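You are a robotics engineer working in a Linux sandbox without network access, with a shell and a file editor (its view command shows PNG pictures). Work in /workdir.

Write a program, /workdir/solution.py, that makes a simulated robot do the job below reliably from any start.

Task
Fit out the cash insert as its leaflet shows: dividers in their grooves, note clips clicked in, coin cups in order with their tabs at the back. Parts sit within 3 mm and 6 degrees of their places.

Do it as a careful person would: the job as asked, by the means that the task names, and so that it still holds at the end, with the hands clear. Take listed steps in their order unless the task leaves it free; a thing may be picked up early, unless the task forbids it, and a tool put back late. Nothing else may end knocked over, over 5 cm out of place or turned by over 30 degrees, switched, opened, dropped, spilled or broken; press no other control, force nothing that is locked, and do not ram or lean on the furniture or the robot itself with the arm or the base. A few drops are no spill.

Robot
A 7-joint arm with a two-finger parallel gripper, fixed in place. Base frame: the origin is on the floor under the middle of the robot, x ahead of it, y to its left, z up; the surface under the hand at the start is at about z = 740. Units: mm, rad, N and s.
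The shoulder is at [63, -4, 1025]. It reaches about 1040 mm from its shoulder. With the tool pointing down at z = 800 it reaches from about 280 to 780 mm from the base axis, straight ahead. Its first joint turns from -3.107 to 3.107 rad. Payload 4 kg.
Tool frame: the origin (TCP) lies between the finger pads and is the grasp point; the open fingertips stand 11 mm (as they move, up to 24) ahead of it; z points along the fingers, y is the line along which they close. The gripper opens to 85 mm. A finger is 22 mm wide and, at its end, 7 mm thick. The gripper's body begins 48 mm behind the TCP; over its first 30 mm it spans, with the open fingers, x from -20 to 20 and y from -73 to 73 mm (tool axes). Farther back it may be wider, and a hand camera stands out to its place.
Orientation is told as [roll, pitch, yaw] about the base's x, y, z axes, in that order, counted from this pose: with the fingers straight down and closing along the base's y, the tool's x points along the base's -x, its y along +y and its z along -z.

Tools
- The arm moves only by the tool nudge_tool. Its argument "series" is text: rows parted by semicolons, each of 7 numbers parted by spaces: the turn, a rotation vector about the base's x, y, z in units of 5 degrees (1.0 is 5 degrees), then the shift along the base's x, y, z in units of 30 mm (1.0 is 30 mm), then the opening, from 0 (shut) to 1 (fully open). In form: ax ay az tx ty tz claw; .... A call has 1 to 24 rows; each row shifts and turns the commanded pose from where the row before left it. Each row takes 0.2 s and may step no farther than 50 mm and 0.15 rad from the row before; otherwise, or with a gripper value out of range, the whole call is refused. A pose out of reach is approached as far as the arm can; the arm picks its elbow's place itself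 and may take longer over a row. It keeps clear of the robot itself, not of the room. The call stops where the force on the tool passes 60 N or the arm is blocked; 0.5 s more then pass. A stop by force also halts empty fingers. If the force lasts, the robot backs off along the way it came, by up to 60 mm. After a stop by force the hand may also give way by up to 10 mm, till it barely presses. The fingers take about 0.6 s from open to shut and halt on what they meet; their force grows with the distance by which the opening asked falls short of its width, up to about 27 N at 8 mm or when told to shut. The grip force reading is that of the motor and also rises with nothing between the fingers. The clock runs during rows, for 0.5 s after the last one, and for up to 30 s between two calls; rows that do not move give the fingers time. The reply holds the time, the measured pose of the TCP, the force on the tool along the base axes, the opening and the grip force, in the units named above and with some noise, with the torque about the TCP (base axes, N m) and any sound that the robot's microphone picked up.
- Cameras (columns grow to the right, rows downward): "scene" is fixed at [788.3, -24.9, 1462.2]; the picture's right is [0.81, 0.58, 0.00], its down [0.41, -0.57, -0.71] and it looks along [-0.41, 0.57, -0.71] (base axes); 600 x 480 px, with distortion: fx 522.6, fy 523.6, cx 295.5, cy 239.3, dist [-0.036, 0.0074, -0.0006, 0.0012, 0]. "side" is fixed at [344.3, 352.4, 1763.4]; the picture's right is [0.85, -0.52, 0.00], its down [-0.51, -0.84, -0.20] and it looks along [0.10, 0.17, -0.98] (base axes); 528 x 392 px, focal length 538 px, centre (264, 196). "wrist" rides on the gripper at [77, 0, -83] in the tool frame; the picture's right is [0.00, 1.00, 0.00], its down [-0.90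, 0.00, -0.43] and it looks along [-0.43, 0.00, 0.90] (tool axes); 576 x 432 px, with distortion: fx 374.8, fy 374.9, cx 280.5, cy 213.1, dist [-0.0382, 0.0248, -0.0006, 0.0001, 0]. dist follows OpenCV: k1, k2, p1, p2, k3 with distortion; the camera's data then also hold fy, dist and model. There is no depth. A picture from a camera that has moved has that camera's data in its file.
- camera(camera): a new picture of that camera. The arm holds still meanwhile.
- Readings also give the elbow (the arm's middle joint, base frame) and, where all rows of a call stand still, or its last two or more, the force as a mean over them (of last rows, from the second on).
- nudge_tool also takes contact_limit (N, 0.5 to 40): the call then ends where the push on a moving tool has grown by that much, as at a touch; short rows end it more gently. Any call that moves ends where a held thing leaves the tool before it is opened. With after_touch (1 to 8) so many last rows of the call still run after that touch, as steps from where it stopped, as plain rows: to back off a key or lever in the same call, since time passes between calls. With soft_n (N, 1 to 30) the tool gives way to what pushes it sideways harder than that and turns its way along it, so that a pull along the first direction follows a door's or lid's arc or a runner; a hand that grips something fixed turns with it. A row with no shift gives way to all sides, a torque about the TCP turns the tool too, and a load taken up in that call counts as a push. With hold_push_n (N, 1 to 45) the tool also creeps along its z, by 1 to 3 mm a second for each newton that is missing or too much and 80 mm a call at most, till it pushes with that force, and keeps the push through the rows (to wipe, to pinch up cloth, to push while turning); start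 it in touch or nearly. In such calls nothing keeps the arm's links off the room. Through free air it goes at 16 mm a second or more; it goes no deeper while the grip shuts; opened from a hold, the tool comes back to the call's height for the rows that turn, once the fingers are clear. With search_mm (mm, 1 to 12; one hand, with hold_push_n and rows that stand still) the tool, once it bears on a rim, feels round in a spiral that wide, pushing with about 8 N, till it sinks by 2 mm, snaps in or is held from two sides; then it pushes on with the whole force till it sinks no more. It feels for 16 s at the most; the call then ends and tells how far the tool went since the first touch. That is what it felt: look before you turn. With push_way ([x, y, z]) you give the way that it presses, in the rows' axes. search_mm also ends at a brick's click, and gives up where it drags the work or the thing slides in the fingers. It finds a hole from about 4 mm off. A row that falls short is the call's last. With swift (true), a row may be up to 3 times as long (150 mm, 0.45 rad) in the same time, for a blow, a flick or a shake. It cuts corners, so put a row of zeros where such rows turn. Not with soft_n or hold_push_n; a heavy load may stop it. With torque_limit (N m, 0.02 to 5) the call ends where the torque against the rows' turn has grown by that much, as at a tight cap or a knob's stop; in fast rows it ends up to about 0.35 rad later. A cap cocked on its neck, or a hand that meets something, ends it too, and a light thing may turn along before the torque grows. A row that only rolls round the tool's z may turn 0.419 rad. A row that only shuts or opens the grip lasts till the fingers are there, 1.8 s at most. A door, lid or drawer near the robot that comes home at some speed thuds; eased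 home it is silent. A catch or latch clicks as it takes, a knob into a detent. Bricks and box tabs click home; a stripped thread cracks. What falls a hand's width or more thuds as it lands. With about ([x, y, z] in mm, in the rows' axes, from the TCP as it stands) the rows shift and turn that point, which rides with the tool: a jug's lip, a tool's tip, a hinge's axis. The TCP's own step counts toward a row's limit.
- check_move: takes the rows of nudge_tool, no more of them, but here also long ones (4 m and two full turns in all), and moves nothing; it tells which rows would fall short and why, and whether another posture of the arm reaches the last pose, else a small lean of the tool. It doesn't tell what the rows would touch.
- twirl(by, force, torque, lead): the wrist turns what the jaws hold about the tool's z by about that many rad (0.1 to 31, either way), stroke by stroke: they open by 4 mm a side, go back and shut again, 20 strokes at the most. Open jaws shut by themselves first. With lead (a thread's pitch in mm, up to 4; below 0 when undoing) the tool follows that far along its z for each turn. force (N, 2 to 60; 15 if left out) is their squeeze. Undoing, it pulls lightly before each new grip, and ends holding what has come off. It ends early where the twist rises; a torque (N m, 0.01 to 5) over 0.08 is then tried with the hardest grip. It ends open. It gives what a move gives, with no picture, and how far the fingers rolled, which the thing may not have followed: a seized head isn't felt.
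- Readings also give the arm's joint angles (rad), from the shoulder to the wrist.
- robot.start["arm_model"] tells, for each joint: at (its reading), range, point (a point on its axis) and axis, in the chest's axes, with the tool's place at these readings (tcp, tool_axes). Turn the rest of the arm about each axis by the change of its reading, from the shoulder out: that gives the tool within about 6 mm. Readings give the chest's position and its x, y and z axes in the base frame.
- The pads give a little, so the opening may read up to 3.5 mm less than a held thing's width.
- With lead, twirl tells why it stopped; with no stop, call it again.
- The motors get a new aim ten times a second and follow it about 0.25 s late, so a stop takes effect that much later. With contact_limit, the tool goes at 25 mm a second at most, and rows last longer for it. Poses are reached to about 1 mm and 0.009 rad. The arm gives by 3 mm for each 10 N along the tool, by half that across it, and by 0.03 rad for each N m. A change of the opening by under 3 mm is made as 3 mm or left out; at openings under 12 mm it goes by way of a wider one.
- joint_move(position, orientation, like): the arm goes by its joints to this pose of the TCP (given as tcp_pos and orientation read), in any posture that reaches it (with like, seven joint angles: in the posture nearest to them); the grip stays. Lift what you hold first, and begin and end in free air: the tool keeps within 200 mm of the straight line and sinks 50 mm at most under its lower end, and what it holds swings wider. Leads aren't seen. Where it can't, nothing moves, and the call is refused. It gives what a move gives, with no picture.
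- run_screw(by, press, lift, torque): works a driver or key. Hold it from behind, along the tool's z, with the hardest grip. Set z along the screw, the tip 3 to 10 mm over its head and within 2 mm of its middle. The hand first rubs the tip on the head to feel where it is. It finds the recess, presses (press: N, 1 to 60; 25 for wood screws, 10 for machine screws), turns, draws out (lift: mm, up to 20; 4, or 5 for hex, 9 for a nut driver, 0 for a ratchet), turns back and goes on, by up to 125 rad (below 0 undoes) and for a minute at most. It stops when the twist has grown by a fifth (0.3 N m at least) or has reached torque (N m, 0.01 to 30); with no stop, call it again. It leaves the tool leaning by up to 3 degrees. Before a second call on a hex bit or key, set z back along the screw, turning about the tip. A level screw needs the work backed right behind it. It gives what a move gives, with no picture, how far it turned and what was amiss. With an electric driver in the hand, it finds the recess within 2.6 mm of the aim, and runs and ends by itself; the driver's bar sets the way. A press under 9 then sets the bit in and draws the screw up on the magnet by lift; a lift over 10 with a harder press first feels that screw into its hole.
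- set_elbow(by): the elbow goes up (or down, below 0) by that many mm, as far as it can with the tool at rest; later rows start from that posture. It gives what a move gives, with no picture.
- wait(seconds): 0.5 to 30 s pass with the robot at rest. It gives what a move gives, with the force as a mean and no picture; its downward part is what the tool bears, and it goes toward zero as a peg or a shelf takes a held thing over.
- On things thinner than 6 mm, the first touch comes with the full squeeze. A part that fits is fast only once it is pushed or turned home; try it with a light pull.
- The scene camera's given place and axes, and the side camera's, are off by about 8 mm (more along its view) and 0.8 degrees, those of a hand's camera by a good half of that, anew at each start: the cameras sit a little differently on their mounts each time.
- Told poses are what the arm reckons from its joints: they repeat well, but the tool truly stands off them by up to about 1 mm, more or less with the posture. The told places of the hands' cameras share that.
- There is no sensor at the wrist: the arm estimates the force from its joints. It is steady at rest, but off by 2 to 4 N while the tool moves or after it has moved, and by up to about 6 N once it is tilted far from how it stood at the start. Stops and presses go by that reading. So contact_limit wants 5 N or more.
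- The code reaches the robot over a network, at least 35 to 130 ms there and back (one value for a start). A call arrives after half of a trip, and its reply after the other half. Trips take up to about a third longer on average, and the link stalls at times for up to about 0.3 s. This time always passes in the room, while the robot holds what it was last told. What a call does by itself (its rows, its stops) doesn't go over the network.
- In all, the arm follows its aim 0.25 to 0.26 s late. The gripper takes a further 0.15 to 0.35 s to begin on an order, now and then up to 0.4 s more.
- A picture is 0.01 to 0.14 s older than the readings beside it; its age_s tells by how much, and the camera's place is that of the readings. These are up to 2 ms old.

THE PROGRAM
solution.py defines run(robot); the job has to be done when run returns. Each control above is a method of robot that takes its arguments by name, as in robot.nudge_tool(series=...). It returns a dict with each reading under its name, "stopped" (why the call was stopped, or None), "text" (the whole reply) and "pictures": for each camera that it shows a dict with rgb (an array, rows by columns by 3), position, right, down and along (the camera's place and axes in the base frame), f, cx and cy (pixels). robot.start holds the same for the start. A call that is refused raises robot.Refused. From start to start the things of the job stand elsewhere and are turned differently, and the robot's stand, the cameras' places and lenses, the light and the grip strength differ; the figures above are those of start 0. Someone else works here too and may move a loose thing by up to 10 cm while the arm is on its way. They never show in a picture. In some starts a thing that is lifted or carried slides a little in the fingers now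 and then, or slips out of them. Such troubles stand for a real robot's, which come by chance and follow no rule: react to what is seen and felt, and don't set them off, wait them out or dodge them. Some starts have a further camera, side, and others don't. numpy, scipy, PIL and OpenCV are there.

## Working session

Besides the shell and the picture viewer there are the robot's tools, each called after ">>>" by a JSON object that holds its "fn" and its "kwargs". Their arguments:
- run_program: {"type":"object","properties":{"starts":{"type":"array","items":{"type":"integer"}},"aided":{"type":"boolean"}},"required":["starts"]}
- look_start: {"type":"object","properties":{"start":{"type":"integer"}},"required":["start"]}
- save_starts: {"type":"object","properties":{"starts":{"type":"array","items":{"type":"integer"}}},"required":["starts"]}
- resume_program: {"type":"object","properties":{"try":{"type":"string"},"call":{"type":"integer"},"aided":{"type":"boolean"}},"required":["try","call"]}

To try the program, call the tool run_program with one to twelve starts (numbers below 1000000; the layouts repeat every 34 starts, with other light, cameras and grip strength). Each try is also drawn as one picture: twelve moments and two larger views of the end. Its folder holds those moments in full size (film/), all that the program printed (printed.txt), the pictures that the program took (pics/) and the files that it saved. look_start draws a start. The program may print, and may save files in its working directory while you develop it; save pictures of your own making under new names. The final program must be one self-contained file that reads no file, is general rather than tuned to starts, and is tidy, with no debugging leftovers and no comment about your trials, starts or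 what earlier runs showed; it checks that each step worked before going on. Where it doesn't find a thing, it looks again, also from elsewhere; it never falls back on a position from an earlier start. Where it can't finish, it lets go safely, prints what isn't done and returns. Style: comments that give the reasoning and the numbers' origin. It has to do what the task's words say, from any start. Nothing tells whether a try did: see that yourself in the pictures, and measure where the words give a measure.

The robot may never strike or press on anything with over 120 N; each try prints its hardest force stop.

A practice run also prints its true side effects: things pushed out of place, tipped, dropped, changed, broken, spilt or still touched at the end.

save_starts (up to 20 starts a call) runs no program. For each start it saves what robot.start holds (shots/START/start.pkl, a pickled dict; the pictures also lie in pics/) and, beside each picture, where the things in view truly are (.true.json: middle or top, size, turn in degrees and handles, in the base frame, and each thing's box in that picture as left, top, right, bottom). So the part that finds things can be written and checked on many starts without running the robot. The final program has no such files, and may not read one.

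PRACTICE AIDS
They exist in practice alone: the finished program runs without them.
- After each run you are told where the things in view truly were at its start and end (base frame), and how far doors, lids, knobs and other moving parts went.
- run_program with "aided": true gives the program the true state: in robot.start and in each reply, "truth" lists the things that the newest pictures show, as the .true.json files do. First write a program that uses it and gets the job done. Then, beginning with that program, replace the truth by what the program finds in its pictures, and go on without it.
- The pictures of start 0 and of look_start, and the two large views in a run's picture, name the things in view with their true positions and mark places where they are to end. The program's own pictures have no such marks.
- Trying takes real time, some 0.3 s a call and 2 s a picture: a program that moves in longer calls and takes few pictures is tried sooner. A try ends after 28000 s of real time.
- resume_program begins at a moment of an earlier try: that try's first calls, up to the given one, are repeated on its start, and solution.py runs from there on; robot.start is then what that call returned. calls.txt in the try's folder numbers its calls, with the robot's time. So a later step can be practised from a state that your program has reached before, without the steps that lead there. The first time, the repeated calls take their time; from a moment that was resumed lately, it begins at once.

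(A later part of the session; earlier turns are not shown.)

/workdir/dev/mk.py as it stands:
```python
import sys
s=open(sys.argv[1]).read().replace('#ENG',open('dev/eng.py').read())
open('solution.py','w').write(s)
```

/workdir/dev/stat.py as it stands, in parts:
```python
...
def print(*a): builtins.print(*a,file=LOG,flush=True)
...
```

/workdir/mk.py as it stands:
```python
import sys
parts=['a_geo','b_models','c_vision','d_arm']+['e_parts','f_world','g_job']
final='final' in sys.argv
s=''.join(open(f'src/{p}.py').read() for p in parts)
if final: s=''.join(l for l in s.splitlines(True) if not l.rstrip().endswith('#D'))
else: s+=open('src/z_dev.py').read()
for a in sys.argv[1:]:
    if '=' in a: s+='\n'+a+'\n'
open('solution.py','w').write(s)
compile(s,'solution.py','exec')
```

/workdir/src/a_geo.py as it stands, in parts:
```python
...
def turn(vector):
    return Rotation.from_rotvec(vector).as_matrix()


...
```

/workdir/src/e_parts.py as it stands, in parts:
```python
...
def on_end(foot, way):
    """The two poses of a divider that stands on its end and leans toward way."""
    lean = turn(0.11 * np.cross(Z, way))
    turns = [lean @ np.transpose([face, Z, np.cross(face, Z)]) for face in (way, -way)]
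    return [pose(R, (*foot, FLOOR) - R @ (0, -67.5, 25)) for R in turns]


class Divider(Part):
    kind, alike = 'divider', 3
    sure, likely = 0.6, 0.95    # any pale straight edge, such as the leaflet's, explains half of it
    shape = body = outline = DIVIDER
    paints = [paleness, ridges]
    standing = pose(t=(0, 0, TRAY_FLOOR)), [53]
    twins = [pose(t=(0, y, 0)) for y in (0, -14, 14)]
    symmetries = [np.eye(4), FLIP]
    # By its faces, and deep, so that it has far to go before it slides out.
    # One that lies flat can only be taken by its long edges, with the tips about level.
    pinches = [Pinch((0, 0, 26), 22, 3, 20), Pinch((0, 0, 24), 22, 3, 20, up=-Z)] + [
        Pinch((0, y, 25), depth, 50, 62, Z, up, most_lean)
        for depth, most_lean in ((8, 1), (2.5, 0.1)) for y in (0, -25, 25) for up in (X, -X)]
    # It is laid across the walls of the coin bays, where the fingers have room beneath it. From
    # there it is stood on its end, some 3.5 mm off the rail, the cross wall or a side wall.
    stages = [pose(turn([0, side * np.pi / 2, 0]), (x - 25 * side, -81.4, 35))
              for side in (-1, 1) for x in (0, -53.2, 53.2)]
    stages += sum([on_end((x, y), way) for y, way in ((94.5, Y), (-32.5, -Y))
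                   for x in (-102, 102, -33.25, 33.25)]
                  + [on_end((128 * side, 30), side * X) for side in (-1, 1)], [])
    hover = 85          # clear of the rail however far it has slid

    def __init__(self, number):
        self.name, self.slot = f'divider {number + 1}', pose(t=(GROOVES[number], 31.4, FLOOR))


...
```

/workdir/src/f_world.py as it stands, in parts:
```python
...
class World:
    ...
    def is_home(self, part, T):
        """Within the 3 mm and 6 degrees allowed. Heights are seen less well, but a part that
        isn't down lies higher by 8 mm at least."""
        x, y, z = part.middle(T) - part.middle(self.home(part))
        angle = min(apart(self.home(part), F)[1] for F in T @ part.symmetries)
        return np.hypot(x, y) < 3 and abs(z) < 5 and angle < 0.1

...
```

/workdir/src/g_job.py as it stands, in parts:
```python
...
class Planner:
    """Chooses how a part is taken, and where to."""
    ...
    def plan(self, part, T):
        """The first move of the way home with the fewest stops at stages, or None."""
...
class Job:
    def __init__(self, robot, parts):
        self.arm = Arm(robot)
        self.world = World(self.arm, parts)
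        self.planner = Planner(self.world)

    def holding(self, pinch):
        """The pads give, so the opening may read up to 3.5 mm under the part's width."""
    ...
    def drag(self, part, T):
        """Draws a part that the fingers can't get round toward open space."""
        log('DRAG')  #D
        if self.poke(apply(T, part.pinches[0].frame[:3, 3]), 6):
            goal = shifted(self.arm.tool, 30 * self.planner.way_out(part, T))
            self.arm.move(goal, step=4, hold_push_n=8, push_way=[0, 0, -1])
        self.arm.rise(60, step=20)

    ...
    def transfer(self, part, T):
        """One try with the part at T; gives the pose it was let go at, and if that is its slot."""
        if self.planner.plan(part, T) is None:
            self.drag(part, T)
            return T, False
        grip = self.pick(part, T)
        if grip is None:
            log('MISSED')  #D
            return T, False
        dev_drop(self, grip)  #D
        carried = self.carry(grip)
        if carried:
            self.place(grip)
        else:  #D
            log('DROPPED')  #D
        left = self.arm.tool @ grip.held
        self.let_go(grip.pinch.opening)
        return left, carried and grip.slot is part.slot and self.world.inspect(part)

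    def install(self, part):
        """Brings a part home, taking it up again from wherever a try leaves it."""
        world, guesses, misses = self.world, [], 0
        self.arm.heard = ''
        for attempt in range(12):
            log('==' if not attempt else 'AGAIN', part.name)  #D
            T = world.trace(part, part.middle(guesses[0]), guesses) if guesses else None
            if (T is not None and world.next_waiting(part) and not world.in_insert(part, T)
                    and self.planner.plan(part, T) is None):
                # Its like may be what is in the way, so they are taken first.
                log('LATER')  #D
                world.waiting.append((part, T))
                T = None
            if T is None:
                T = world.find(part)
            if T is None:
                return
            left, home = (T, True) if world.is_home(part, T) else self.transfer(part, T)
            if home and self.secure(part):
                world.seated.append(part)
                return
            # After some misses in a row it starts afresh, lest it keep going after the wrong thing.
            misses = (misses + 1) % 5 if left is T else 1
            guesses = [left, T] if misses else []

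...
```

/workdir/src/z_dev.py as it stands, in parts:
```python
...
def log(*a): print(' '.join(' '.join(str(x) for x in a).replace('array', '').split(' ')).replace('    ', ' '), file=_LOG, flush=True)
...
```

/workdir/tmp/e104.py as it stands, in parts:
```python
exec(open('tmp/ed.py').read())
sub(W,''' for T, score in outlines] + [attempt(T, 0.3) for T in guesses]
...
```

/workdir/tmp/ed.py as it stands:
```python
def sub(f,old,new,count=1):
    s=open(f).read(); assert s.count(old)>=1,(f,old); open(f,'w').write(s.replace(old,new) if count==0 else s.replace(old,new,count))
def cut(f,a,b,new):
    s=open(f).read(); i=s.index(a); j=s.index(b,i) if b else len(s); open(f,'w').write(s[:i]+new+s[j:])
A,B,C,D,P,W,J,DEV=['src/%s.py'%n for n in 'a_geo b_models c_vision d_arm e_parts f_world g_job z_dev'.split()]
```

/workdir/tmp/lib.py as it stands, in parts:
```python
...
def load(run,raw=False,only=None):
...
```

```bash
cd /workdir && python3 tmp/drops.py divider 028 | cut -c1-1100; cat > tmp/r59.py <<'EOF'
import pickle,numpy as np,sys
rec,sv=pickle.load(open(f'runs/{sys.argv[1]}/log.pkl','rb'))
last={}
for n,(name,k,out) in enumerate(rec):
    if not out: continue
    for t in out.get('truth',[]):
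        if t['name'] in('narrow parts tray','cash insert leaflet','spare cash insert'):
            key=(t['name'],t['centre'][2]==746); c=np.array(t['centre'])
            if key not in last or np.linalg.norm(c-last[key])>3.9: print(n,t['name'],t['centre'],out.get('clock')); last[key]=c
EOF
(ulimit -v 3000000; timeout 100 python3 tmp/r59.py 028_start16;  timeout 100 python3 tmp/r59.py 028_start1)
```

```text
028_start1 divider 2 | p0h carry 0.13 T(1.47 up=[1.0,.0,-.0] z17 e0) p3s T(1.44 up=[-1.0,.2,.0] z43 e1) p3s T(1.08 up=[1.0,-.0,-.0] z2 e1) T(1.17 up=[-1.0,-.0,-.0] z2 e1) p11s T(1.39 up=[-1.0,-.0,.0] z34 e1) p2s T(.63 up=[.7,.7,-.2] z55 e187) G0.61 p0h H0.89
028_start1 divider 3 | p0h carry 0.44 T(1.28 up=[-.9,.0,-.3] z17 e1) DRAG T(1.27 up=[1.0,-.0,-.1] z2 e1) DRAG T(1.26 up=[-1.0,.0,-.1] z2 e1) DRAG T(1.29 up=[-1.0,.0,-.0] z1 e1) DRAG SURVEY SURVEY SWEEP T(.6 up=[1.0,.0,.1] z27 e96) T(1.29 up=[1.0,-.0,-.0] z2 e1) DRAG T(1.28 up=[-1.0,.0,-.0] z1 e0) DRAG UNWIND T(1.23 up=[-1.0,-.0,-.0] z2 e0) DRAG T(1.22 up=[-1.0,-.0,-.0] z2 e1) DRAG UNWIND T(1.15 up=[1.0,.0,-.0] z2 e1) DRAG SURVEY SURVEY SWEEP T(.42 up=[.0,-.0,1.0] z32 e80) T(1.11 up=[-1.0,-.0,-.0] z2 e1) DRAG T(1.14 up=[-1.0,-.0,-.0] z2 e1) DRAG H0.92 H0.89
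028_start1 divider 3 | SURVEY SURVEY SWEEP T(.57 up=[1.0,-.1,-.1] z36 e100) T(1.08 up=[-1.0,-.0,-.0] z1 e1) T(.41 up=[1.0,.2,-.2] z56 e314) T(.68 up=[-.9,.3,-.3] z31 e22) T(.68 up=[-.8,.0,.6] z-2 e408) T(.48 up=[-.5,-.8,-.3] z87 e211) T(.46 up=[-.0,.2,1.0] z24 e400) T(.56 up=[.8,-.0,.6] z1 e281) T(.46 up=[.7,.0,.7] z2 e328) T(.49 up=[.9,.0,.4] z6 e371) H0.92 H0.9
028_start16 divider 1 | p0h carry 0.86 T(1.17 up=[-.8,-.1,-.6] z40 e0) DRAG T(1.26 up=[1.0,-.0,.0] z7 e1) p8s T(1.37 up=[-1.0,.0,-.0] z35 e1) p2s T(.45 up=[.6,.7,-.5] z82 e71) G0.6 p0h MISSED T(1.2 up=[.9,.4,.0] z31 e1) p2s T(.42 up=[.7,.7,-.2] z88 e374) T(.36 up=[-.7,.7,-.1] z53 e464) p0h H0.9
028_start16 divider 2 | p0h carry 0.09 T(1.31 up=[.9,.0,-.3] z21 e1) DRAG T(1.34 up=[-.9,.0,-.3] z21 e1) DRAG T(1.33 up=[-.9,-.0,-.3] z21 e1) DRAG T(1.31 up=[-.9,.0,-.3] z21 e1) DRAG SURVEY SURVEY SWEEP T(.72 up=[-.5,-.0,-.9] z73 e144) T(1.36 up=[.9,.0,-.3] z21 e1) DRAG T(1.36 up=[-.9,.0,-.3] z21 e1) DRAG T(1.34 up=[-.9,-.0,-.3] z21 e1) DRAG T(1.35 up=[-.9,.0,-.3] z21 e1) DRAG T(1.33 up=[-.9,.0,-.3] z21 e1) DRAG SURVEY SURVEY SWEEP T(.62 up=[-.1,.4,.9] z28 e144) T(1.35 up=[.9,.0,-.3] z21 e1) DRAG T(1.38 up=[-.9,.0,-.3] z21 e1) DRAG
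028_start16 divider 3 | SURVEY SURVEY SWEEP T(.65 up=[.5,-.5,-.7] z96 e162) T(1.27 up=[-.9,-.0,-.3] z21 e1) DRAG T(1.37 up=[-.9,-.0,-.3] z21 e1) DRAG T(1.35 up=[.9,.0,-.3] z21 e1) DRAG T(1.35 up=[.9,.0,-.3] z21 e1) DRAG T(1.34 up=[-.9,-.0,-.3] z21 e1) DRAG SURVEY SURVEY SWEEP T(.82 up=[-.5,-.3,-.8] z61 e151) T(1.13 up=[-.9,-.0,-.3] z22 e1) DRAG T(1.32 up=[-.9,.0,-.3] z21 e1) DRAG T(1.32 up=[-1.0,.0,-.3] z20 e2) DRAG T(1.34 up=[.9,-.0,-.3] z20 e2) DRAG T(1.35 up=[.9,-.0,-.3] z21 e1) DRAG SURVEY SURVEY SWEEP T(.61 up=[-.2,-.6,.8] z61 e150) T(.5 up=[.7,.2,.7] z17 e57) T(.53 up=[-.1,-.2,1.0] z17 e229) T(1.32 up=[.9,.0,-.3] z21 e1) DRAG T(1.34 up=[-.9,-.0,-.3] z21 e1) DRAG H0.88
028_start16 divider 2 | SURVEY SURVEY SWEEP T(.65 up=[.3,-.4,.9] z28 e140) T(-.52 up=[.4,-.9,-.2] z46 e190) T(.6 up=[.2,-.1,-1.0] z65 e238) T(1.36 up=[.9,-.0,-.3] z21 e1) DRAG T(.49 up=[-.8,.0,.6] z12 e506) T(.32 up=[-.1,-1.0,-.1] z128 e516) SURVEY SURVEY SWEEP T(.62 up=[-.2,-.6,.8] z62 e149) T(.16 up=[.4,-.9,-.3] z62 e199) T(.56 up=[.1,.3,-1.0] z70 e231) T(.41 up=[-1.0,.0,-.1] z6 e403) T(.36 up=[.5,.4,.7] z37 e308) T(.46 up=[.5,-.7,.6] z48 e278) T(.5 up=[-.0,.6,.8] z79 e305) T(.42 up=[.4,.9,.2] z73 e349) T(.53 up=[.5,.2,-.8] z64 e386) T(.61 up=[.5,-.8,.3] z69 e441)
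028_start16 divider 3 | SURVEY SURVEY SWEEP T(.58 up=[.2,.6,-.8] z69 e153) T(-.42 up=[.4,.9,-.2] z44 e198) T(.52 up=[.2,-.2,1.0] z16 e232) T(.41 up=[-.3,.9,-.4] z77 e445) T(.28 up=[-.0,.6,.8] z60 e321) T(.51 up=[.5,-.7,.5] z52 e268) T(.49 up=[.2,.9,-.3] z95 e306) T(.43 up=[.4,.9,.2] z74 e347) T(.61 up=[-.5,-.0,-.8] z70 e389) T(.55 up=[-.5,-.3,-.8] z81 e457) H0.87
028_start22 divider 3 | p0h H0.81 H0.92 H0.92 H0.9 H0.93 H0.93 H0.91
028_start8 divider 2 | p0h carry 0.59 T(1.35 up=[1.0,.3,-.0] z27 e1) p2s T(1.28 up=[.9,-.4,-.0] z25 e1) p3s T(1.28 up=[1.0,-.0,.0] z34 e1) p2s T(1.22 up=[-.9,.3,-.0] z24 e1) p3s T(1.33 up=[1.0,-.0,.0] z34 e1) p2s T(1.36 up=[-.9,.4,.0] z25 e1) p3s T(1.31 up=[1.0,-.0,.0] z34 e1) p2s T(.79 up=[-.1,.0,-1.0] z60 e139) G0.19 T(.59 up=[-.4,.9,-.3] z70 e155) p0h H0.93
028_start8 divider 3 | SURVEY SURVEY SWEEP T(1.3 up=[.9,-.3,.2] z19 e0) p3s early 30 T(1.19 up=[-1.0,-.0,-.0] z2 e1) p9s T(1.21 up=[-1.0,-.0,-.0] z35 e1) p3s T(1.31 up=[.9,.4,-.0] z26 e1) p2s T(1.31 up=[-1.0,-.0,-.0] z34 e1) p3s T(.8 up=[-.1,-.0,-1.0] z60 e133) G0.84 p0h MISSED T(.8 up=[-.2,-.0,-1.0] z52 e144) G0.83 p0h MISSED T(.86 up=[-.0,.0,-1.0] z59 e134) G0.82 p0h p0h H0.93 H0.92 H0.94 H0.94 H0.92 H0.93 H0.94
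0 spare cash insert [484.0, 402.0, 760.0] 0.0
0 narrow parts tray [653.0, 199.0, 759.0] 0.0
1 cash insert leaflet [718.0, 589.0, 873.0] 9.6
1 narrow parts tray [293.0, 584.0, 746.0] 9.6
200 narrow parts tray [665.0, 181.0, 759.0] 422.8
266 narrow parts tray [677.0, 163.0, 759.0] 637.3
343 narrow parts tray [691.0, 144.0, 759.0] 839.8
387 narrow parts tray [704.0, 125.0, 759.0] 968.1
464 narrow parts tray [717.0, 107.0, 759.0] 1188.2
553 narrow parts tray [730.0, 88.0, 759.0] 1428.8
0 spare cash insert [305.0, 511.0, 760.0] 0.0
0 narrow parts tray [536.0, 360.0, 759.0] 0.0
3 narrow parts tray [145.0, 734.0, 746.0] 14.6
3 cash insert leaflet [589.0, 746.0, 873.0] 14.6
235 narrow parts tray [548.0, 351.0, 759.0] 456.6
312 cash insert leaflet [598.0, 766.0, 873.0] 679.8
327 cash insert leaflet [601.0, 775.0, 873.0] 715.7
338 cash insert leaflet [604.0, 787.0, 873.0] 742.2
```

```bash
cd /workdir && python3 tmp/drops.py clip 023 | grep -o -E "^023_start[0-9]+ note clip [0-9]|DRAG" | tr '\n' ' '; echo; grep -E "plan [0-9]+ \[.*73|plan 0 home tilts \[0.[3-9]|guess|approach.*(-?8[0-9]|-?9[0-9])\.[0-9]* +-?[0-9]\." runs/028_start8/log.txt | cut -c1-170; awk '/guess 0.84/,/guess 0.83/' runs/028_start8/log.txt | grep -v -E "pic$" | cut -c1-200; echo;  awk '/guess 0.6 /,/MISSED/' runs/028_start16/log.txt | grep -v -E "pic$" | cut -c1-200
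```

```text
023_start1 note clip 1 023_start1 note clip 4 023_start16 note clip 1 023_start16 note clip 2 023_start16 note clip 4 023_start3 note clip 1 023_start3 note clip 2 023_start3 note clip 3 023_start3 note clip 4 023_start8 note clip 2 023_start8 note clip 4 
  plan 2 [ 58.2 101.9  73.1] [ 90.   -6.3 -90. ] tilts [0.56 0.61]
  plan 3 [ 58.2 -39.9  73.1] [ 90. 6.3 -90. ] tilts [0.54 0.56]
  plan 2 [ 58.2 101.9  73.1] [ 90.   -6.3 -90. ] tilts [0.72 0.76]
  plan 3 [ 58.2 -39.9  73.1] [ 90. 6.3 -90. ] tilts [0.55 0.56]
  plan 2 [ 58.2 101.9  73.1] [ 90.   -6.3 -90. ] tilts [0.72 0.76]
  plan 3 [ 58.2 -39.9  73.1] [ 90. 6.3 -90. ] tilts [0.53 0.56]
  plan 2 [ 58.2 101.9  73.1] [ 90.   -6.3 -90. ] tilts [0.72 0.76]
  guess 0.19 TRUE [-0.6 -3.9  0.5] tilt 90 z 813.0
  guess 0.0 TRUE [-1.4  0.3 -0.4] tilt 90 z 813.0
  plan 3 [ 58.2 -39.9  73.1] [ 90. 6.3 -90. ] tilts [0.64 0.56]
  plan 3 [  8.2 101.9  73.1] [90.   6.3 90. ] tilts [0.71 0.76]
  plan 2 [  8.2 -39.9  73.1] [90.  -6.3 90. ] tilts [0.52 0.56]
  plan 3 [  8.2 101.9  73.1] [90.   6.3 90. ] tilts [0.72 0.76]
  guess 0.84 TRUE [ 0.6  0.6 -0.5] tilt 90 z 813.0
  plan 0 home tilts [0.77 0.8 ]
  approach [439.2 444.8 812.3] [ -89.5   -7.8 -133.4] 0.24 [-0.21 -0.05 -2.06] TRUE [-0.5 -0.5  1.6] tilt 90 z 813.0
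  guess 0.83 TRUE [ 1.   0.7 -0. ] tilt 90 z 813.0
  plan 0 home tilts [0.97 0.6 ]
  approach [438.6 442.1 812.3] [ -89.6   -8.3 -133.6] 0.12 [ 1.78  0.26 -0.24] TRUE [-3.  -1.   0.2] tilt 90 z 813.0
  guess 0.82 TRUE [ 0.2  0.9 -0.7] tilt 90 z 813.0
  plan 0 home tilts [0.77 0.8 ]
  approach [443.7 446.  811.8] [ -89.1   -7.9 -133.8] 0.36 [-3.87 -0.53  0.14] TRUE [ 3.3 -0.4 -0.8] tilt 90 z 813.0
  plan 0 home tilts [0.77 0.8 ]
  approach [443.5 446.4 811.8] [ -89.1   -7.9 -133.6] 0.34 [-0.14 -0.03 -0.4 ] TRUE [ 3.5 -0.4 -0.4] tilt 90 z 813.0
  guess 0.84 TRUE [ 0.6  0.6 -0.5] tilt 90 z 813.0
  plan 0 home tilts [0.77 0.8 ]
   #433 t828 [465.5, 426.9, 852.0] F [1.8, 0.3, -1.8] w 20.4 0.0   
  approach [439.2 444.8 812.3] [ -89.5   -7.8 -133.4] 0.24 [-0.21 -0.05 -2.06] TRUE [-0.5 -0.5  1.6] tilt 90 z 813.0
MISSED
AGAIN divider 3
   #435 t832 [514.9, 411.3, 925.1] F [1.0, 1.4, -0.4] w 85.2 0.0   
   #437 t834 [438.6, 480.9, 925.4] F [-0.9, -0.6, 0.9] w 85.2 0.0   
   #439 t836 [458.2, 434.3, 935.9] F [-1.1, 0.9, -1.1] w 85.2 0.3   
TRACE 0.8 0.28 [566.2 502.8 791.7] [-179.7   12.8 -140.4] TRUE [122.9   9.8 -74.9] tilt 90 z 813.0
  guess 0.83 TRUE [ 1.   0.7 -0. ] tilt 90 z 813.0

  guess 0.6 TRUE [-0.2  0.2  0.1] tilt 90 z 813.0
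  plan 0 home tilts [0.78 0.8 ]
   #106 t245 [388.5, 289.9, 850.8] F [0.4, 1.2, 1.6] w 19.5 0.0   
  approach [375.9 317.  812.8] [ -89.9 8.8 -144.3] 0.03 [ 0.73 -0.11  0.03] TRUE [-24.   45.   -0.6] tilt 90 z 772.0
MISSED
```

```bash
cd /workdir && grep -A22 -m2 -E "plan 2 \[.*73" runs/028_start8/log.txt | grep -v -E "pic$" | cut -c1-150 | sed 's/stopped in row.*/STOP/'
```

```text
  plan 2 [ 58.2 101.9  73.1] [ 90.   -6.3 -90. ] tilts [0.56 0.61]
   #70 t150 [456.4, 357.9, 826.7] F [-1.2, 0.2, -1.6] w 62.4 0.1   
  approach [475.4 339.8 767. ] [  93.3  -73.2 -133.3] 0.72 [-0.12 -0.24 -0.12] TRUE [ 0.3  0.6 -0.5] tilt 91 z 767.0
   #72 t151 [456.9, 359.1, 817.2] F [1.6, 0.6, 1.2] w 62.4 0.0   
   #73 t153 [457.9, 357.3, 781.6] F [-1.0, -0.1, 0.1] w 62.4 0.1 {'contact_limit': 10}  
   #74 t155 [458.0, 357.4, 782.0] F [-1.0, -0.1, 0.5] w 49.9 42.8   
   #76 t156 [457.5, 357.3, 806.9] F [1.4, 0.9, -3.0] w 49.9 42.5   
   #77 t158 [457.3, 357.0, 892.9] F [-0.6, 1.0, -1.7] w 49.9 42.5   
   #78 t161 [448.6, 416.7, 894.5] F [-1.1, -0.1, 0.2] w 49.9 43.1   
  insert 0.83 [0.02 0.06 0.13]
   #80 t162 [442.8, 409.9, 901.5] F [-0.4, 0.2, 0.8] w 49.9 43.1   
   #81 t166 [442.8, 412.0, 824.3] F [-0.7, -0.2, 1.7] w 49.9 42.6 {'contact_limit': 10}  
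   #82 t167 [449.7, 415.9, 825.1] F [-1.6, -0.6, 1.8] w 49.9 42.4 {'contact_limit': 10}  
   #83 t168 [448.3, 416.8, 820.8] F [-2.1, -2.3, 7.1] w 49.9 43.0 {'contact_limit': 7}  
   #84 t170 [448.3, 416.6, 820.9] F [-0.7, -0.1, 1.8] w 61.7 0.0   
   #85 t171 [448.2, 417.3, 847.3] F [0.0, -0.4, -0.8] w 61.7 0.0   
   #86 t172 [448.5, 417.1, 897.6] F [0.2, 0.6, 0.2] w 61.7 0.1   
AGAIN divider 2
   #87 t174 [512.6, 410.4, 925.8] F [0.3, 0.4, -2.1] w 85.2 0.0   
--
  plan 2 [ 58.2 101.9  73.1] [ 90.   -6.3 -90. ] tilts [0.72 0.76]
   #119 t243 [350.0, 311.9, 832.0] F [-0.4, 0.0, -0.1] w 62.4 0.2   
  approach [362.4 290.2 773.7] [-74.9 -88.7  27.9] 0.87 [ 0.16 -0.06  0.06] TRUE [ 0.2  0.9 -0. ] tilt 90 z 774.0
   #121 t244 [350.6, 313.7, 823.7] F [-0.9, -1.1, 0.9] w 62.4 0.0   
   #122 t246 [350.9, 312.6, 788.7] F [1.6, 0.8, 0.0] w 62.4 0.0 {'contact_limit': 10}  
   #123 t248 [350.8, 313.0, 789.0] F [1.7, 0.7, 0.0] w 49.9 43.2   
   #125 t250 [350.8, 312.5, 813.8] F [0.6, 0.4, -2.8] w 49.9 42.7   
   #126 t251 [351.5, 313.2, 895.0] F [0.4, 0.1, -3.2] w 49.9 42.2   
   #127 t255 [447.3, 415.1, 893.1] F [-0.8, -0.9, 1.0] w 49.9 42.6   
  insert 0.8 [-0.14 -0.16 -0.1 ]
   #129 t256 [448.2, 415.1, 907.0] F [-1.0, 0.0, 0.1] w 49.9 42.5 {'contact_limit': 10}  
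   #130 t257 [448.1, 415.1, 907.0] F [-1.3, -0.3, -0.4] w 49.9 42.3   
  insert 0.81 [ 0.14  0.22 -0.19]
   #132 t258 [442.7, 409.7, 901.5] F [1.0, 1.0, 1.8] w 49.9 42.6   
   #133 t261 [442.4, 410.6, 824.6] F [-1.6, 0.0, 2.8] w 49.9 42.8 {'contact_limit': 10}  
   #134 t262 [448.4, 415.1, 825.7] F [-2.4, 0.0, 1.3] w 49.9 42.5 {'contact_limit': 10}  
   #135 t264 [447.4, 415.2, 821.4] F [-1.0, 1.0, 2.7] w 49.9 42.2 {'contact_limit': 7} STOP
   #136 t266 [447.5, 415.2, 821.3] F [-0.6, 1.0, 1.8] w 61.7 0.0   
   #137 t267 [447.5, 415.2, 851.9] F [-0.4, -0.2, 0.9] w 61.7 0.1   
```

```bash
cd /workdir && cat > tmp/e105.py <<'EOF'
exec(open('tmp/ed.py').read())
sub(P,'''    lean = turn(0.11 * np.cross(Z, way))
''','''    lean = turn(0.06 * np.cross(Z, way))     # with much more, its foot would slip
''')
sub(P,'''there it is stood on its end, some 3.5 mm off''','''there it is stood on its end, some 2 mm off''')
sub(P,'''((94.5, Y), (-32.5, -Y))''','''((96.1, Y), (-33.8, -Y))''')
sub(P,'''(128 * side, 30)''','''(129.7 * side, 30)''')
sub(J,'''        if self.planner.plan(part, T) is None:
            self.drag(part, T)
            return T, False
        grip = self.pick''','''        grip = self.pick''')
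sub(J,'''        self.planner = Planner(self.world)
''','''        self.planner = Planner(self.world)
        self.drags_left = 3     # a drag may take a tray along, so there must not be many
''')
sub(J,'''        log('DRAG')  #D
''','''        log('DRAG')  #D
        self.drags_left -= 1
''')
sub(J,'''            left, home = (T, True) if world.is_home(part, T) else self.transfer(part, T)
''','''            left, home = T, world.is_home(part, T)
            if not home:
                if self.planner.plan(part, T):
                    left, home = self.transfer(part, T)
                elif self.drags_left:
                    self.drag(part, T)
                else:
                    world.waiting.append((part, T))
                    return
''')
EOF
python3 tmp/e105.py && python3 mk.py DROP=0.6 EARLY=0.1 "KINDS='divider'" "SKIP='clip cup'"
```

```text
(no output)
```

>>> {"fn": "run_program", "kwargs": {"starts": [2,8,16,24], "aided": true}}

```text
start 2: the program ran to its end; ended at 310 s after 161 calls; force stops 0; side effects: none; picture: runs/029_start2/film.png
truly, at the start (base frame, mm): spare cash insert middle [402.0, 460.0, 760.0], turned -44.0 degrees; note divider middle [604.0, 363.0, 769.0], turned -41.0 degrees; note divider middle [640.0, 332.0, 769.0], turned -41.0 degrees; note divider middle [676.0, 300.0, 769.0], turned -41.0 degrees; coin cup middle [115.0, 586.0, 769.0], turned -45.0 degrees; coin cup middle [258.0, 732.0, 769.0], turned -45.0 degrees; coin cup middle [245.0, 604.0, 769.0], turned -45.0 degrees; coin cup middle [172.0, 530.0, 769.0], turned -45.0 degrees; coin cup middle [188.0, 661.0, 769.0], turned -45.0 degrees; note clip middle [498.0, 262.0, 770.0], turned -42.0 degrees; note clip middle [528.0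, 236.0, 770.0], turned -41.0 degrees; note clip middle [558.0, 209.0, 770.0], turned -41.0 degrees; note clip middle [588.0, 183.0, 770.0], turned -41.0 degrees; drawer lock key middle [414.0, -240.0, 828.0], turned to 0.0 degrees (shut 0.0, open 90.0); coin middle [502.0, -264.0, 821.0], turned 81.0 degrees; minus key middle [628.0, -290.0, 927.0], slid to -0.0 (shut 0.0, open 3.0)
truly, at the end (base frame, mm): spare cash insert middle [402.0, 460.0, 760.0], turned -44.0 degrees; note divider middle [591.0, 364.0, 754.0], turned 142.0 degrees; note divider middle [376.0, 529.0, 771.0], turned -44.0 degrees; note divider middle [423.0, 483.0, 771.0], turned -44.0 degrees; coin cup middle [115.0, 586.0, 769.0], turned -45.0 degrees; coin cup middle [258.0, 732.0, 769.0], turned -45.0 degrees; coin cup middle [245.0, 604.0, 769.0], turned -45.0 degrees; coin cup middle [172.0, 530.0, 769.0], turned -45.0 degrees; coin cup middle [188.0, 661.0, 769.0], turned -45.0 degrees; note clip middle [483.0, 270.0, 770.0], turned -38.0 degrees; note clip middle [514.0, 245.0, 770.0], turned -38.0 degrees; note clip middle [546.0, 221.0, 770.0], turned -38.0 degrees; note clip middle [578.0, 196.0, 770.0], turned -38.0 degrees; cash insert leaflet middle [549.0, 746.0, 873.0], turned -33.0 degrees; narrow parts tray middle [217.0, 633.0, 746.0], turned -45.0 degrees; narrow parts tray middle [570.0, 285.0, 759.0], turned -38.0 degrees
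truly, parts that move: drawer lock key turns from 0 (shut) to 90 (open) degrees: 0 at the start, 0 to 0 on the way, 0 at the end; minus key slides from 0 (shut) to 3 (open) mm: -0 at the start, -0 to -0 on the way, -0 at the end; void key slides from 0 (shut) to 3 (open) mm: -0 at the start, -0 to -0 on the way, -0 at the end; escape key slides from 0 (shut) to 3 (open) mm: -0 at the start, -0 to -0 on the way, -0 at the end
Not in place: divider 3, note clip 1, note clip 2, note clip 3, note clip 4, white coin cup, yellow coin cup, green coin cup, blue coin cup, red coin cup

start 8: the program ran to its end; ended at 406 s after 203 calls; force stops 0; side effects: none; picture: runs/029_start8/film.png
truly, at the start (base frame, mm): spare cash insert middle [364.0, 375.0, 760.0], turned -43.0 degrees; note divider middle [602.0, 303.0, 769.0], turned -40.0 degrees; note divider middle [639.0, 272.0, 769.0], turned -40.0 degrees; note divider middle [675.0, 241.0, 769.0], turned -40.0 degrees; coin cup middle [89.0, 543.0, 769.0], turned -47.0 degrees; coin cup middle [237.0, 683.0, 769.0], turned -47.0 degrees; coin cup middle [219.0, 556.0, 769.0], turned -47.0 degrees; coin cup middle [143.0, 485.0, 769.0], turned -47.0 degrees; coin cup middle [164.0, 614.0, 769.0], turned -47.0 degrees; note clip middle [499.0, 199.0, 770.0], turned -40.0 degrees; note clip middle [530.0, 173.0, 770.0], turned -40.0 degrees; note clip middle [561.0, 148.0, 770.0], turned -40.0 degrees; note clip middle [591.0, 122.0, 770.0], turned -40.0 degrees; narrow parts tray middle [587.0, 211.0, 759.0], turned -40.0 degrees; narrow parts tray middle [192.0, 585.0, 746.0], turned -47.0 degrees
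truly, at the end (base frame, mm): spare cash insert middle [364.0, 375.0, 760.0], turned -43.0 degrees; note divider middle [576.0, 339.0, 741.0], turned -44.0 degrees; note divider middle [337.0, 444.0, 771.0], turned -43.0 degrees; note divider middle [641.0, 264.0, 754.0], turned 136.0 degrees; coin cup middle [89.0, 543.0, 769.0], turned -47.0 degrees; coin cup middle [237.0, 683.0, 769.0], turned -47.0 degrees; coin cup middle [219.0, 556.0, 769.0], turned -47.0 degrees; coin cup middle [143.0, 485.0, 769.0], turned -47.0 degrees; coin cup middle [164.0, 614.0, 769.0], turned -47.0 degrees; note clip middle [514.0, 194.0, 770.0], turned -45.0 degrees; note clip middle [543.0, 166.0, 770.0], turned -44.0 degrees; note clip middle [572.0, 139.0, 770.0], turned -44.0 degrees; note clip middle [600.0, 111.0, 770.0], turned -44.0 degrees; narrow parts tray middle [192.0, 585.0, 746.0], turned -47.0 degrees; cash insert leaflet middle [570.0, 654.0, 873.0], turned -51.0 degrees; narrow parts tray middle [603.0, 199.0, 759.0], turned -44.0 degrees
Not in place: divider 2, divider 3, note clip 1, note clip 2, note clip 3, note clip 4, white coin cup, yellow coin cup, green coin cup, blue coin cup, red coin cup

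start 16: the program ran to its end; ended at 673 s after 308 calls; force stops 0; side effects: cash divider on the floor; picture: runs/029_start16/film.png
truly, at the start (base frame, mm): spare cash insert middle [484.0, 402.0, 760.0], turned -144.0 degrees; note divider middle [672.0, 291.0, 769.0], turned -43.0 degrees; note divider middle [707.0, 258.0, 769.0], turned -43.0 degrees; note divider middle [742.0, 225.0, 769.0], turned -43.0 degrees; coin cup middle [190.0, 541.0, 769.0], turned -46.0 degrees; coin cup middle [337.0, 682.0, 769.0], turned -46.0 degrees; coin cup middle [321.0, 555.0, 769.0], turned -46.0 degrees; coin cup middle [246.0, 483.0, 769.0], turned -46.0 degrees; coin cup middle [265.0, 613.0, 769.0], turned -46.0 degrees; note clip middle [564.0, 192.0, 770.0], turned -43.0 degrees; note clip middle [594.0, 165.0, 770.0], turned -43.0 degrees; note clip middle [623.0, 138.0, 770.0], turned -43.0 degrees; note clip middle [652.0, 110.0, 770.0], turned -43.0 degrees; narrow parts tray middle [653.0, 199.0, 759.0], turned -43.0 degrees
truly, at the end (base frame, mm): spare cash insert middle [484.0, 402.0, 760.0], turned -144.0 degrees; note divider middle [556.0, 415.0, 771.0], turned -144.0 degrees; note divider middle [501.0, 377.0, 771.0], turned -144.0 degrees; note divider middle [507.0, 53.0, 2.0], turned 90.0 degrees; coin cup middle [190.0, 541.0, 769.0], turned -46.0 degrees; coin cup middle [337.0, 682.0, 769.0], turned -46.0 degrees; coin cup middle [321.0, 555.0, 769.0], turned -46.0 degrees; coin cup middle [246.0, 483.0, 769.0], turned -46.0 degrees; coin cup middle [265.0, 613.0, 769.0], turned -46.0 degrees; note clip middle [564.0, 192.0, 770.0], turned -43.0 degrees; note clip middle [594.0, 165.0, 770.0], turned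 -43.0 degrees; note clip middle [623.0, 138.0, 770.0], turned -43.0 degrees; note clip middle [652.0, 111.0, 770.0], turned -43.0 degrees; cash insert leaflet middle [718.0, 589.0, 873.0], turned -46.0 degrees; narrow parts tray middle [293.0, 584.0, 746.0], turned -46.0 degrees; narrow parts tray middle [653.0, 199.0, 759.0], turned -43.0 degrees
truly, parts that move: minus key slides from 0 (shut) to 3 (open) mm: -0 at the start, -0 to -0 on the way, -0 at the end; void key slides from 0 (shut) to 3 (open) mm: -0 at the start, -0 to -0 on the way, -0 at the end; drawer lock key turns from 0 (shut) to 90 (open) degrees: 0 at the start, 0 to 0 on the way, 0 at the end
Not in place: divider 3, note clip 1, note clip 2, note clip 3, note clip 4, white coin cup, yellow coin cup, green coin cup, blue coin cup, red coin cup

start 24: the program ran to its end; ended at 497 s after 248 calls; force stops 0; side effects: none; picture: runs/029_start24/film.png
truly, at the start (base frame, mm): spare cash insert middle [405.0, 334.0, 760.0], turned -123.0 degrees; note divider middle [622.0, 236.0, 769.0], turned -40.0 degrees; note divider middle [659.0, 205.0, 769.0], turned -40.0 degrees; note divider middle [696.0, 174.0, 769.0], turned -40.0 degrees; coin cup middle [88.0, 436.0, 769.0], turned -43.0 degrees; coin cup middle [226.0, 586.0, 769.0], turned -43.0 degrees; coin cup middle [217.0, 458.0, 769.0], turned -43.0 degrees; coin cup middle [146.0, 382.0, 769.0], turned -43.0 degrees; coin cup middle [158.0, 513.0, 769.0], turned -43.0 degrees; note clip middle [520.0, 132.0, 770.0], turned -40.0 degrees; note clip middle [550.0, 106.0, 770.0], turned -40.0 degrees; note clip middle [581.0, 80.0, 770.0], turned -40.0 degrees; note clip middle [612.0, 55.0, 770.0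], turned -40.0 degrees; narrow parts tray middle [188.0, 485.0, 746.0], turned -43.0 degrees; narrow parts tray middle [608.0, 143.0, 759.0], turned -40.0 degrees; cash insert leaflet middle [572.0, 597.0, 873.0], turned -51.0 degrees
truly, at the end (base frame, mm): spare cash insert middle [405.0, 334.0, 760.0], turned -123.0 degrees; note divider middle [290.0, 194.0, 741.0], turned 48.0 degrees; note divider middle [467.0, 374.0, 771.0], turned -123.0 degrees; note divider middle [431.0, 317.0, 771.0], turned -123.0 degrees; coin cup middle [88.0, 436.0, 769.0], turned -43.0 degrees; coin cup middle [226.0, 586.0, 769.0], turned -43.0 degrees; coin cup middle [217.0, 458.0, 769.0], turned -43.0 degrees; coin cup middle [146.0, 382.0, 769.0], turned -43.0 degrees; coin cup middle [158.0, 513.0, 769.0], turned -43.0 degrees; note clip middle [520.0, 131.0, 770.0], turned -40.0 degrees; note clip middle [550.0, 106.0, 770.0], turned -40.0 degrees; note clip middle [581.0, 80.0, 770.0], turned -40.0 degrees; note clip middle [612.0, 54.0, 770.0], turned -40.0 degrees; cash insert leaflet middle [573.0, 615.0, 873.0], turned -49.0 degrees; narrow parts tray middle [188.0, 485.0, 746.0], turned -43.0 degrees; narrow parts tray middle [608.0, 143.0, 759.0], turned -40.0 degrees
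Not in place: divider 3, note clip 1, note clip 2, note clip 3, note clip 4, white coin cup, yellow coin cup, green coin cup, blue coin cup, red coin cup
```

```bash
cd /workdir && python3 tmp/drops.py divider 029 | cut -c1-700; (ulimit -v 3000000; timeout 100 python3 tmp/r59.py 029_start24)
```

```text
029_start16 divider 2 | p0h carry 0.10 T(1.17 up=[-.0,.0,1.0] z4 e0) p0h H0.9
029_start16 divider 3 | p0h carry 0.09 T(1.4 up=[-1.0,.0,-.0] z17 e1) p5s T(.49 up=[-.5,.7,.4] z70 e203) G0.11 T(.36 up=[-.8,.1,-.6] z42 e347) G0.12 SURVEY SURVEY SWEEP T(.62 up=[.2,.5,.9] z46 e150) T(.54 up=[-.4,.9,.0] z59 e202) T(.6 up=[.2,.3,.9] z24 e243) T(.3 up=[.2,.0,1.0] z4 e390) T(.39 up=[.5,.5,.7] z33 e307) T(.51 up=[.4,.5,.8] z58 e209) T(.42 up=[-.0,-.8,.6] z73 e258) T(.45 up=[-.4,-.9,.1] z76 e291) T(.43 up=[.4,.2,-.9] z54 e344) T(.56 up=[.8,-.4,.3] z48 e404) H0.87 H0.86
029_start16 divider 3 | SURVEY SURVEY SWEEP T(.61 up=[-.1,-.6,-.8] z67 e144) T(.27 up=[-.2,-.4,.9] z19 e184) T(.54 up=[.2,.0,-1.0] z61 e236) T(.29 up=[.2,-.0,1.0] z7 e396) T(.36 up=[.5,.3,.8] z31 e309) T(.51 up=[.5,-.7,.5] z50 e205) T(.44 up=[-.6,-.7,.4] z48 e232) T(.45 up=[-.4,-.9,.2] z65 e293) T(.53 up=[.5,.3,-.8] z67 e345) T(.56 up=[.8,.6,-.1] z91 e509) H0.87 H0.86
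029_start2 divider 1 | p0h carry 0.18 T(1.21 up=[.9,-.0,-.3] z21 e1) LATER p0h H0.87
029_start2 divider 3 | T(1.43 up=[-.9,.0,-.3] z22 e1) DRAG T(1.35 up=[-.9,-.0,-.3] z21 e1) DRAG T(1.4 up=[-.9,-.0,-.3] z21 e1) DRAG T(1.41 up=[-.9,-.0,-.3] z21 e1) H0.88 H0.9
029_start2 divider 3 | T(1.41 up=[.9,.0,-.3] z22 e1) H0.89 H0.9
029_start24 divider 1 | p0h carry 0.42 T(1.36 up=[-1.0,-.0,.0] z0 e1) LATER p0h H0.89
029_start24 divider 3 | T(1.28 up=[1.0,.0,.0] z-0 e1) DRAG T(1.26 up=[1.0,.0,.1] z-1 e1) DRAG T(1.25 up=[1.0,.0,.0] z0 e1) p11s carry 0.76 UNWIND T(1.35 up=[1.0,-.0,.0] z0 e1) DRAG T(1.14 up=[1.0,.0,.0] z0 e0) p8s T(1.34 up=[-1.0,.0,-.0] z34 e2) p2s T(.62 up=[-.4,.8,-.4] z85 e114) G0.61 p0h MISSED T(.5 up=[-.4,-.8,.4] z57 e120) G0.61 p0h MISSED T(1.2 up=[-1.0,.0,-.0] z0 e1) H0.95 H0.95
029_start24 divider 3 | T(1.27 up=[-1.0,-.0,-.0] z0 e2) H0.89 H0.88
029_start8 divider 1 | p0h carry 0.06 T(1.25 up=[.9,.0,.4] z1 e1) LATER p0h H0.91
029_start8 divider 2 | p0h carry 0.15 T(1.38 up=[-.9,-.0,-.3] z22 e1) LATER T(1.24 up=[.9,.0,.4] z0 e1) DRAG T(1.27 up=[-1.0,-.0,.1] z-1 e1) LATER T(1.4 up=[-1.0,.0,-.3] z20 e1) DRAG T(1.43 up=[-.9,-.0,-.3] z21 e1) LATER T(1.26 up=[-1.0,-.0,.1] z-1 e1) DRAG T(1.14 up=[1.0,.0,.1] z-2 e2) LATER T(1.45 up=[.9,.0,-.3] z21 e1)
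0 spare cash insert [405.0, 334.0, 760.0] 0.0
0 narrow parts tray [188.0, 485.0, 746.0] 0.0
0 narrow parts tray [608.0, 143.0, 759.0] 0.0
0 cash insert leaflet [572.0, 597.0, 873.0] 0.0
122 cash insert leaflet [573.0, 615.0, 873.0] 229.0
```

```bash
cd /workdir; ls; ls src tmp | head -100; wc -l src/*.py; cat mk.py
```

```text
dev
mk.py
pics
runs
shots
solution.py
src
src_v1
src_v2
src_v3
src_v4
src_v5
start0
tmp
src:
a_geo.py
b_models.py
c_vision.py
d_arm.py
e_parts.py
f_world.py
g_job.py
z_dev.py

tmp:
a.png
b.png
c.png
c2.py
c3.py
cal
col.py
crop.py
drops.py
e1.py
e100.py
e101.py
e102.py
e103.py
e104.py
e105.py
ed.py
ev.py
f1.py
fell.pkl
final1.py
final_a.py
g0.py
g1.py
g1_014.pkl
g2.py
h1.py
h2.py
ins.pkl
ins2.pkl
l8.py
leaf.png
leaf.py
lib.py
lib0.py
m165.png
mont.py
o.png
o0
o0.txt
o1
o1.txt
p1.py
p2.py
p3.py
pic.py
prep.py
r1.py
r10.py
r11.py
r12.py
r13.py
r14.py
r15.py
r16.py
r17.py
r18.py
r19.py
r2.py
r20.py
r21.py
r22.py
r23.py
r24.py
r25.py
r26.py
r27.py
r28.py
r29.py
r3.py
r30.py
r31.py
r32.py
r33.py
r34.py
r35.py
r36.py
r37.py
r38.py
r39.py
r4.py
r40.py
r5.py
r50.py
r51.py
r52.py
r53.py
r54.py
r55.py
  161 src/a_geo.py
  108 src/b_models.py
  421 src/c_vision.py
  146 src/d_arm.py
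  173 src/e_parts.py
  290 src/f_world.py
  352 src/g_job.py
   73 src/z_dev.py
 1724 total
import sys
parts=['a_geo','b_models','c_vision','d_arm']+['e_parts','f_world','g_job']
final='final' in sys.argv
s=''.join(open(f'src/{p}.py').read() for p in parts)
if final: s=''.join(l for l in s.splitlines(True) if not l.rstrip().endswith('#D'))
else: s+=open('src/z_dev.py').read()
for a in sys.argv[1:]:
    if '=' in a: s+='\n'+a+'\n'
open('solution.py','w').write(s)
compile(s,'solution.py','exec')
```

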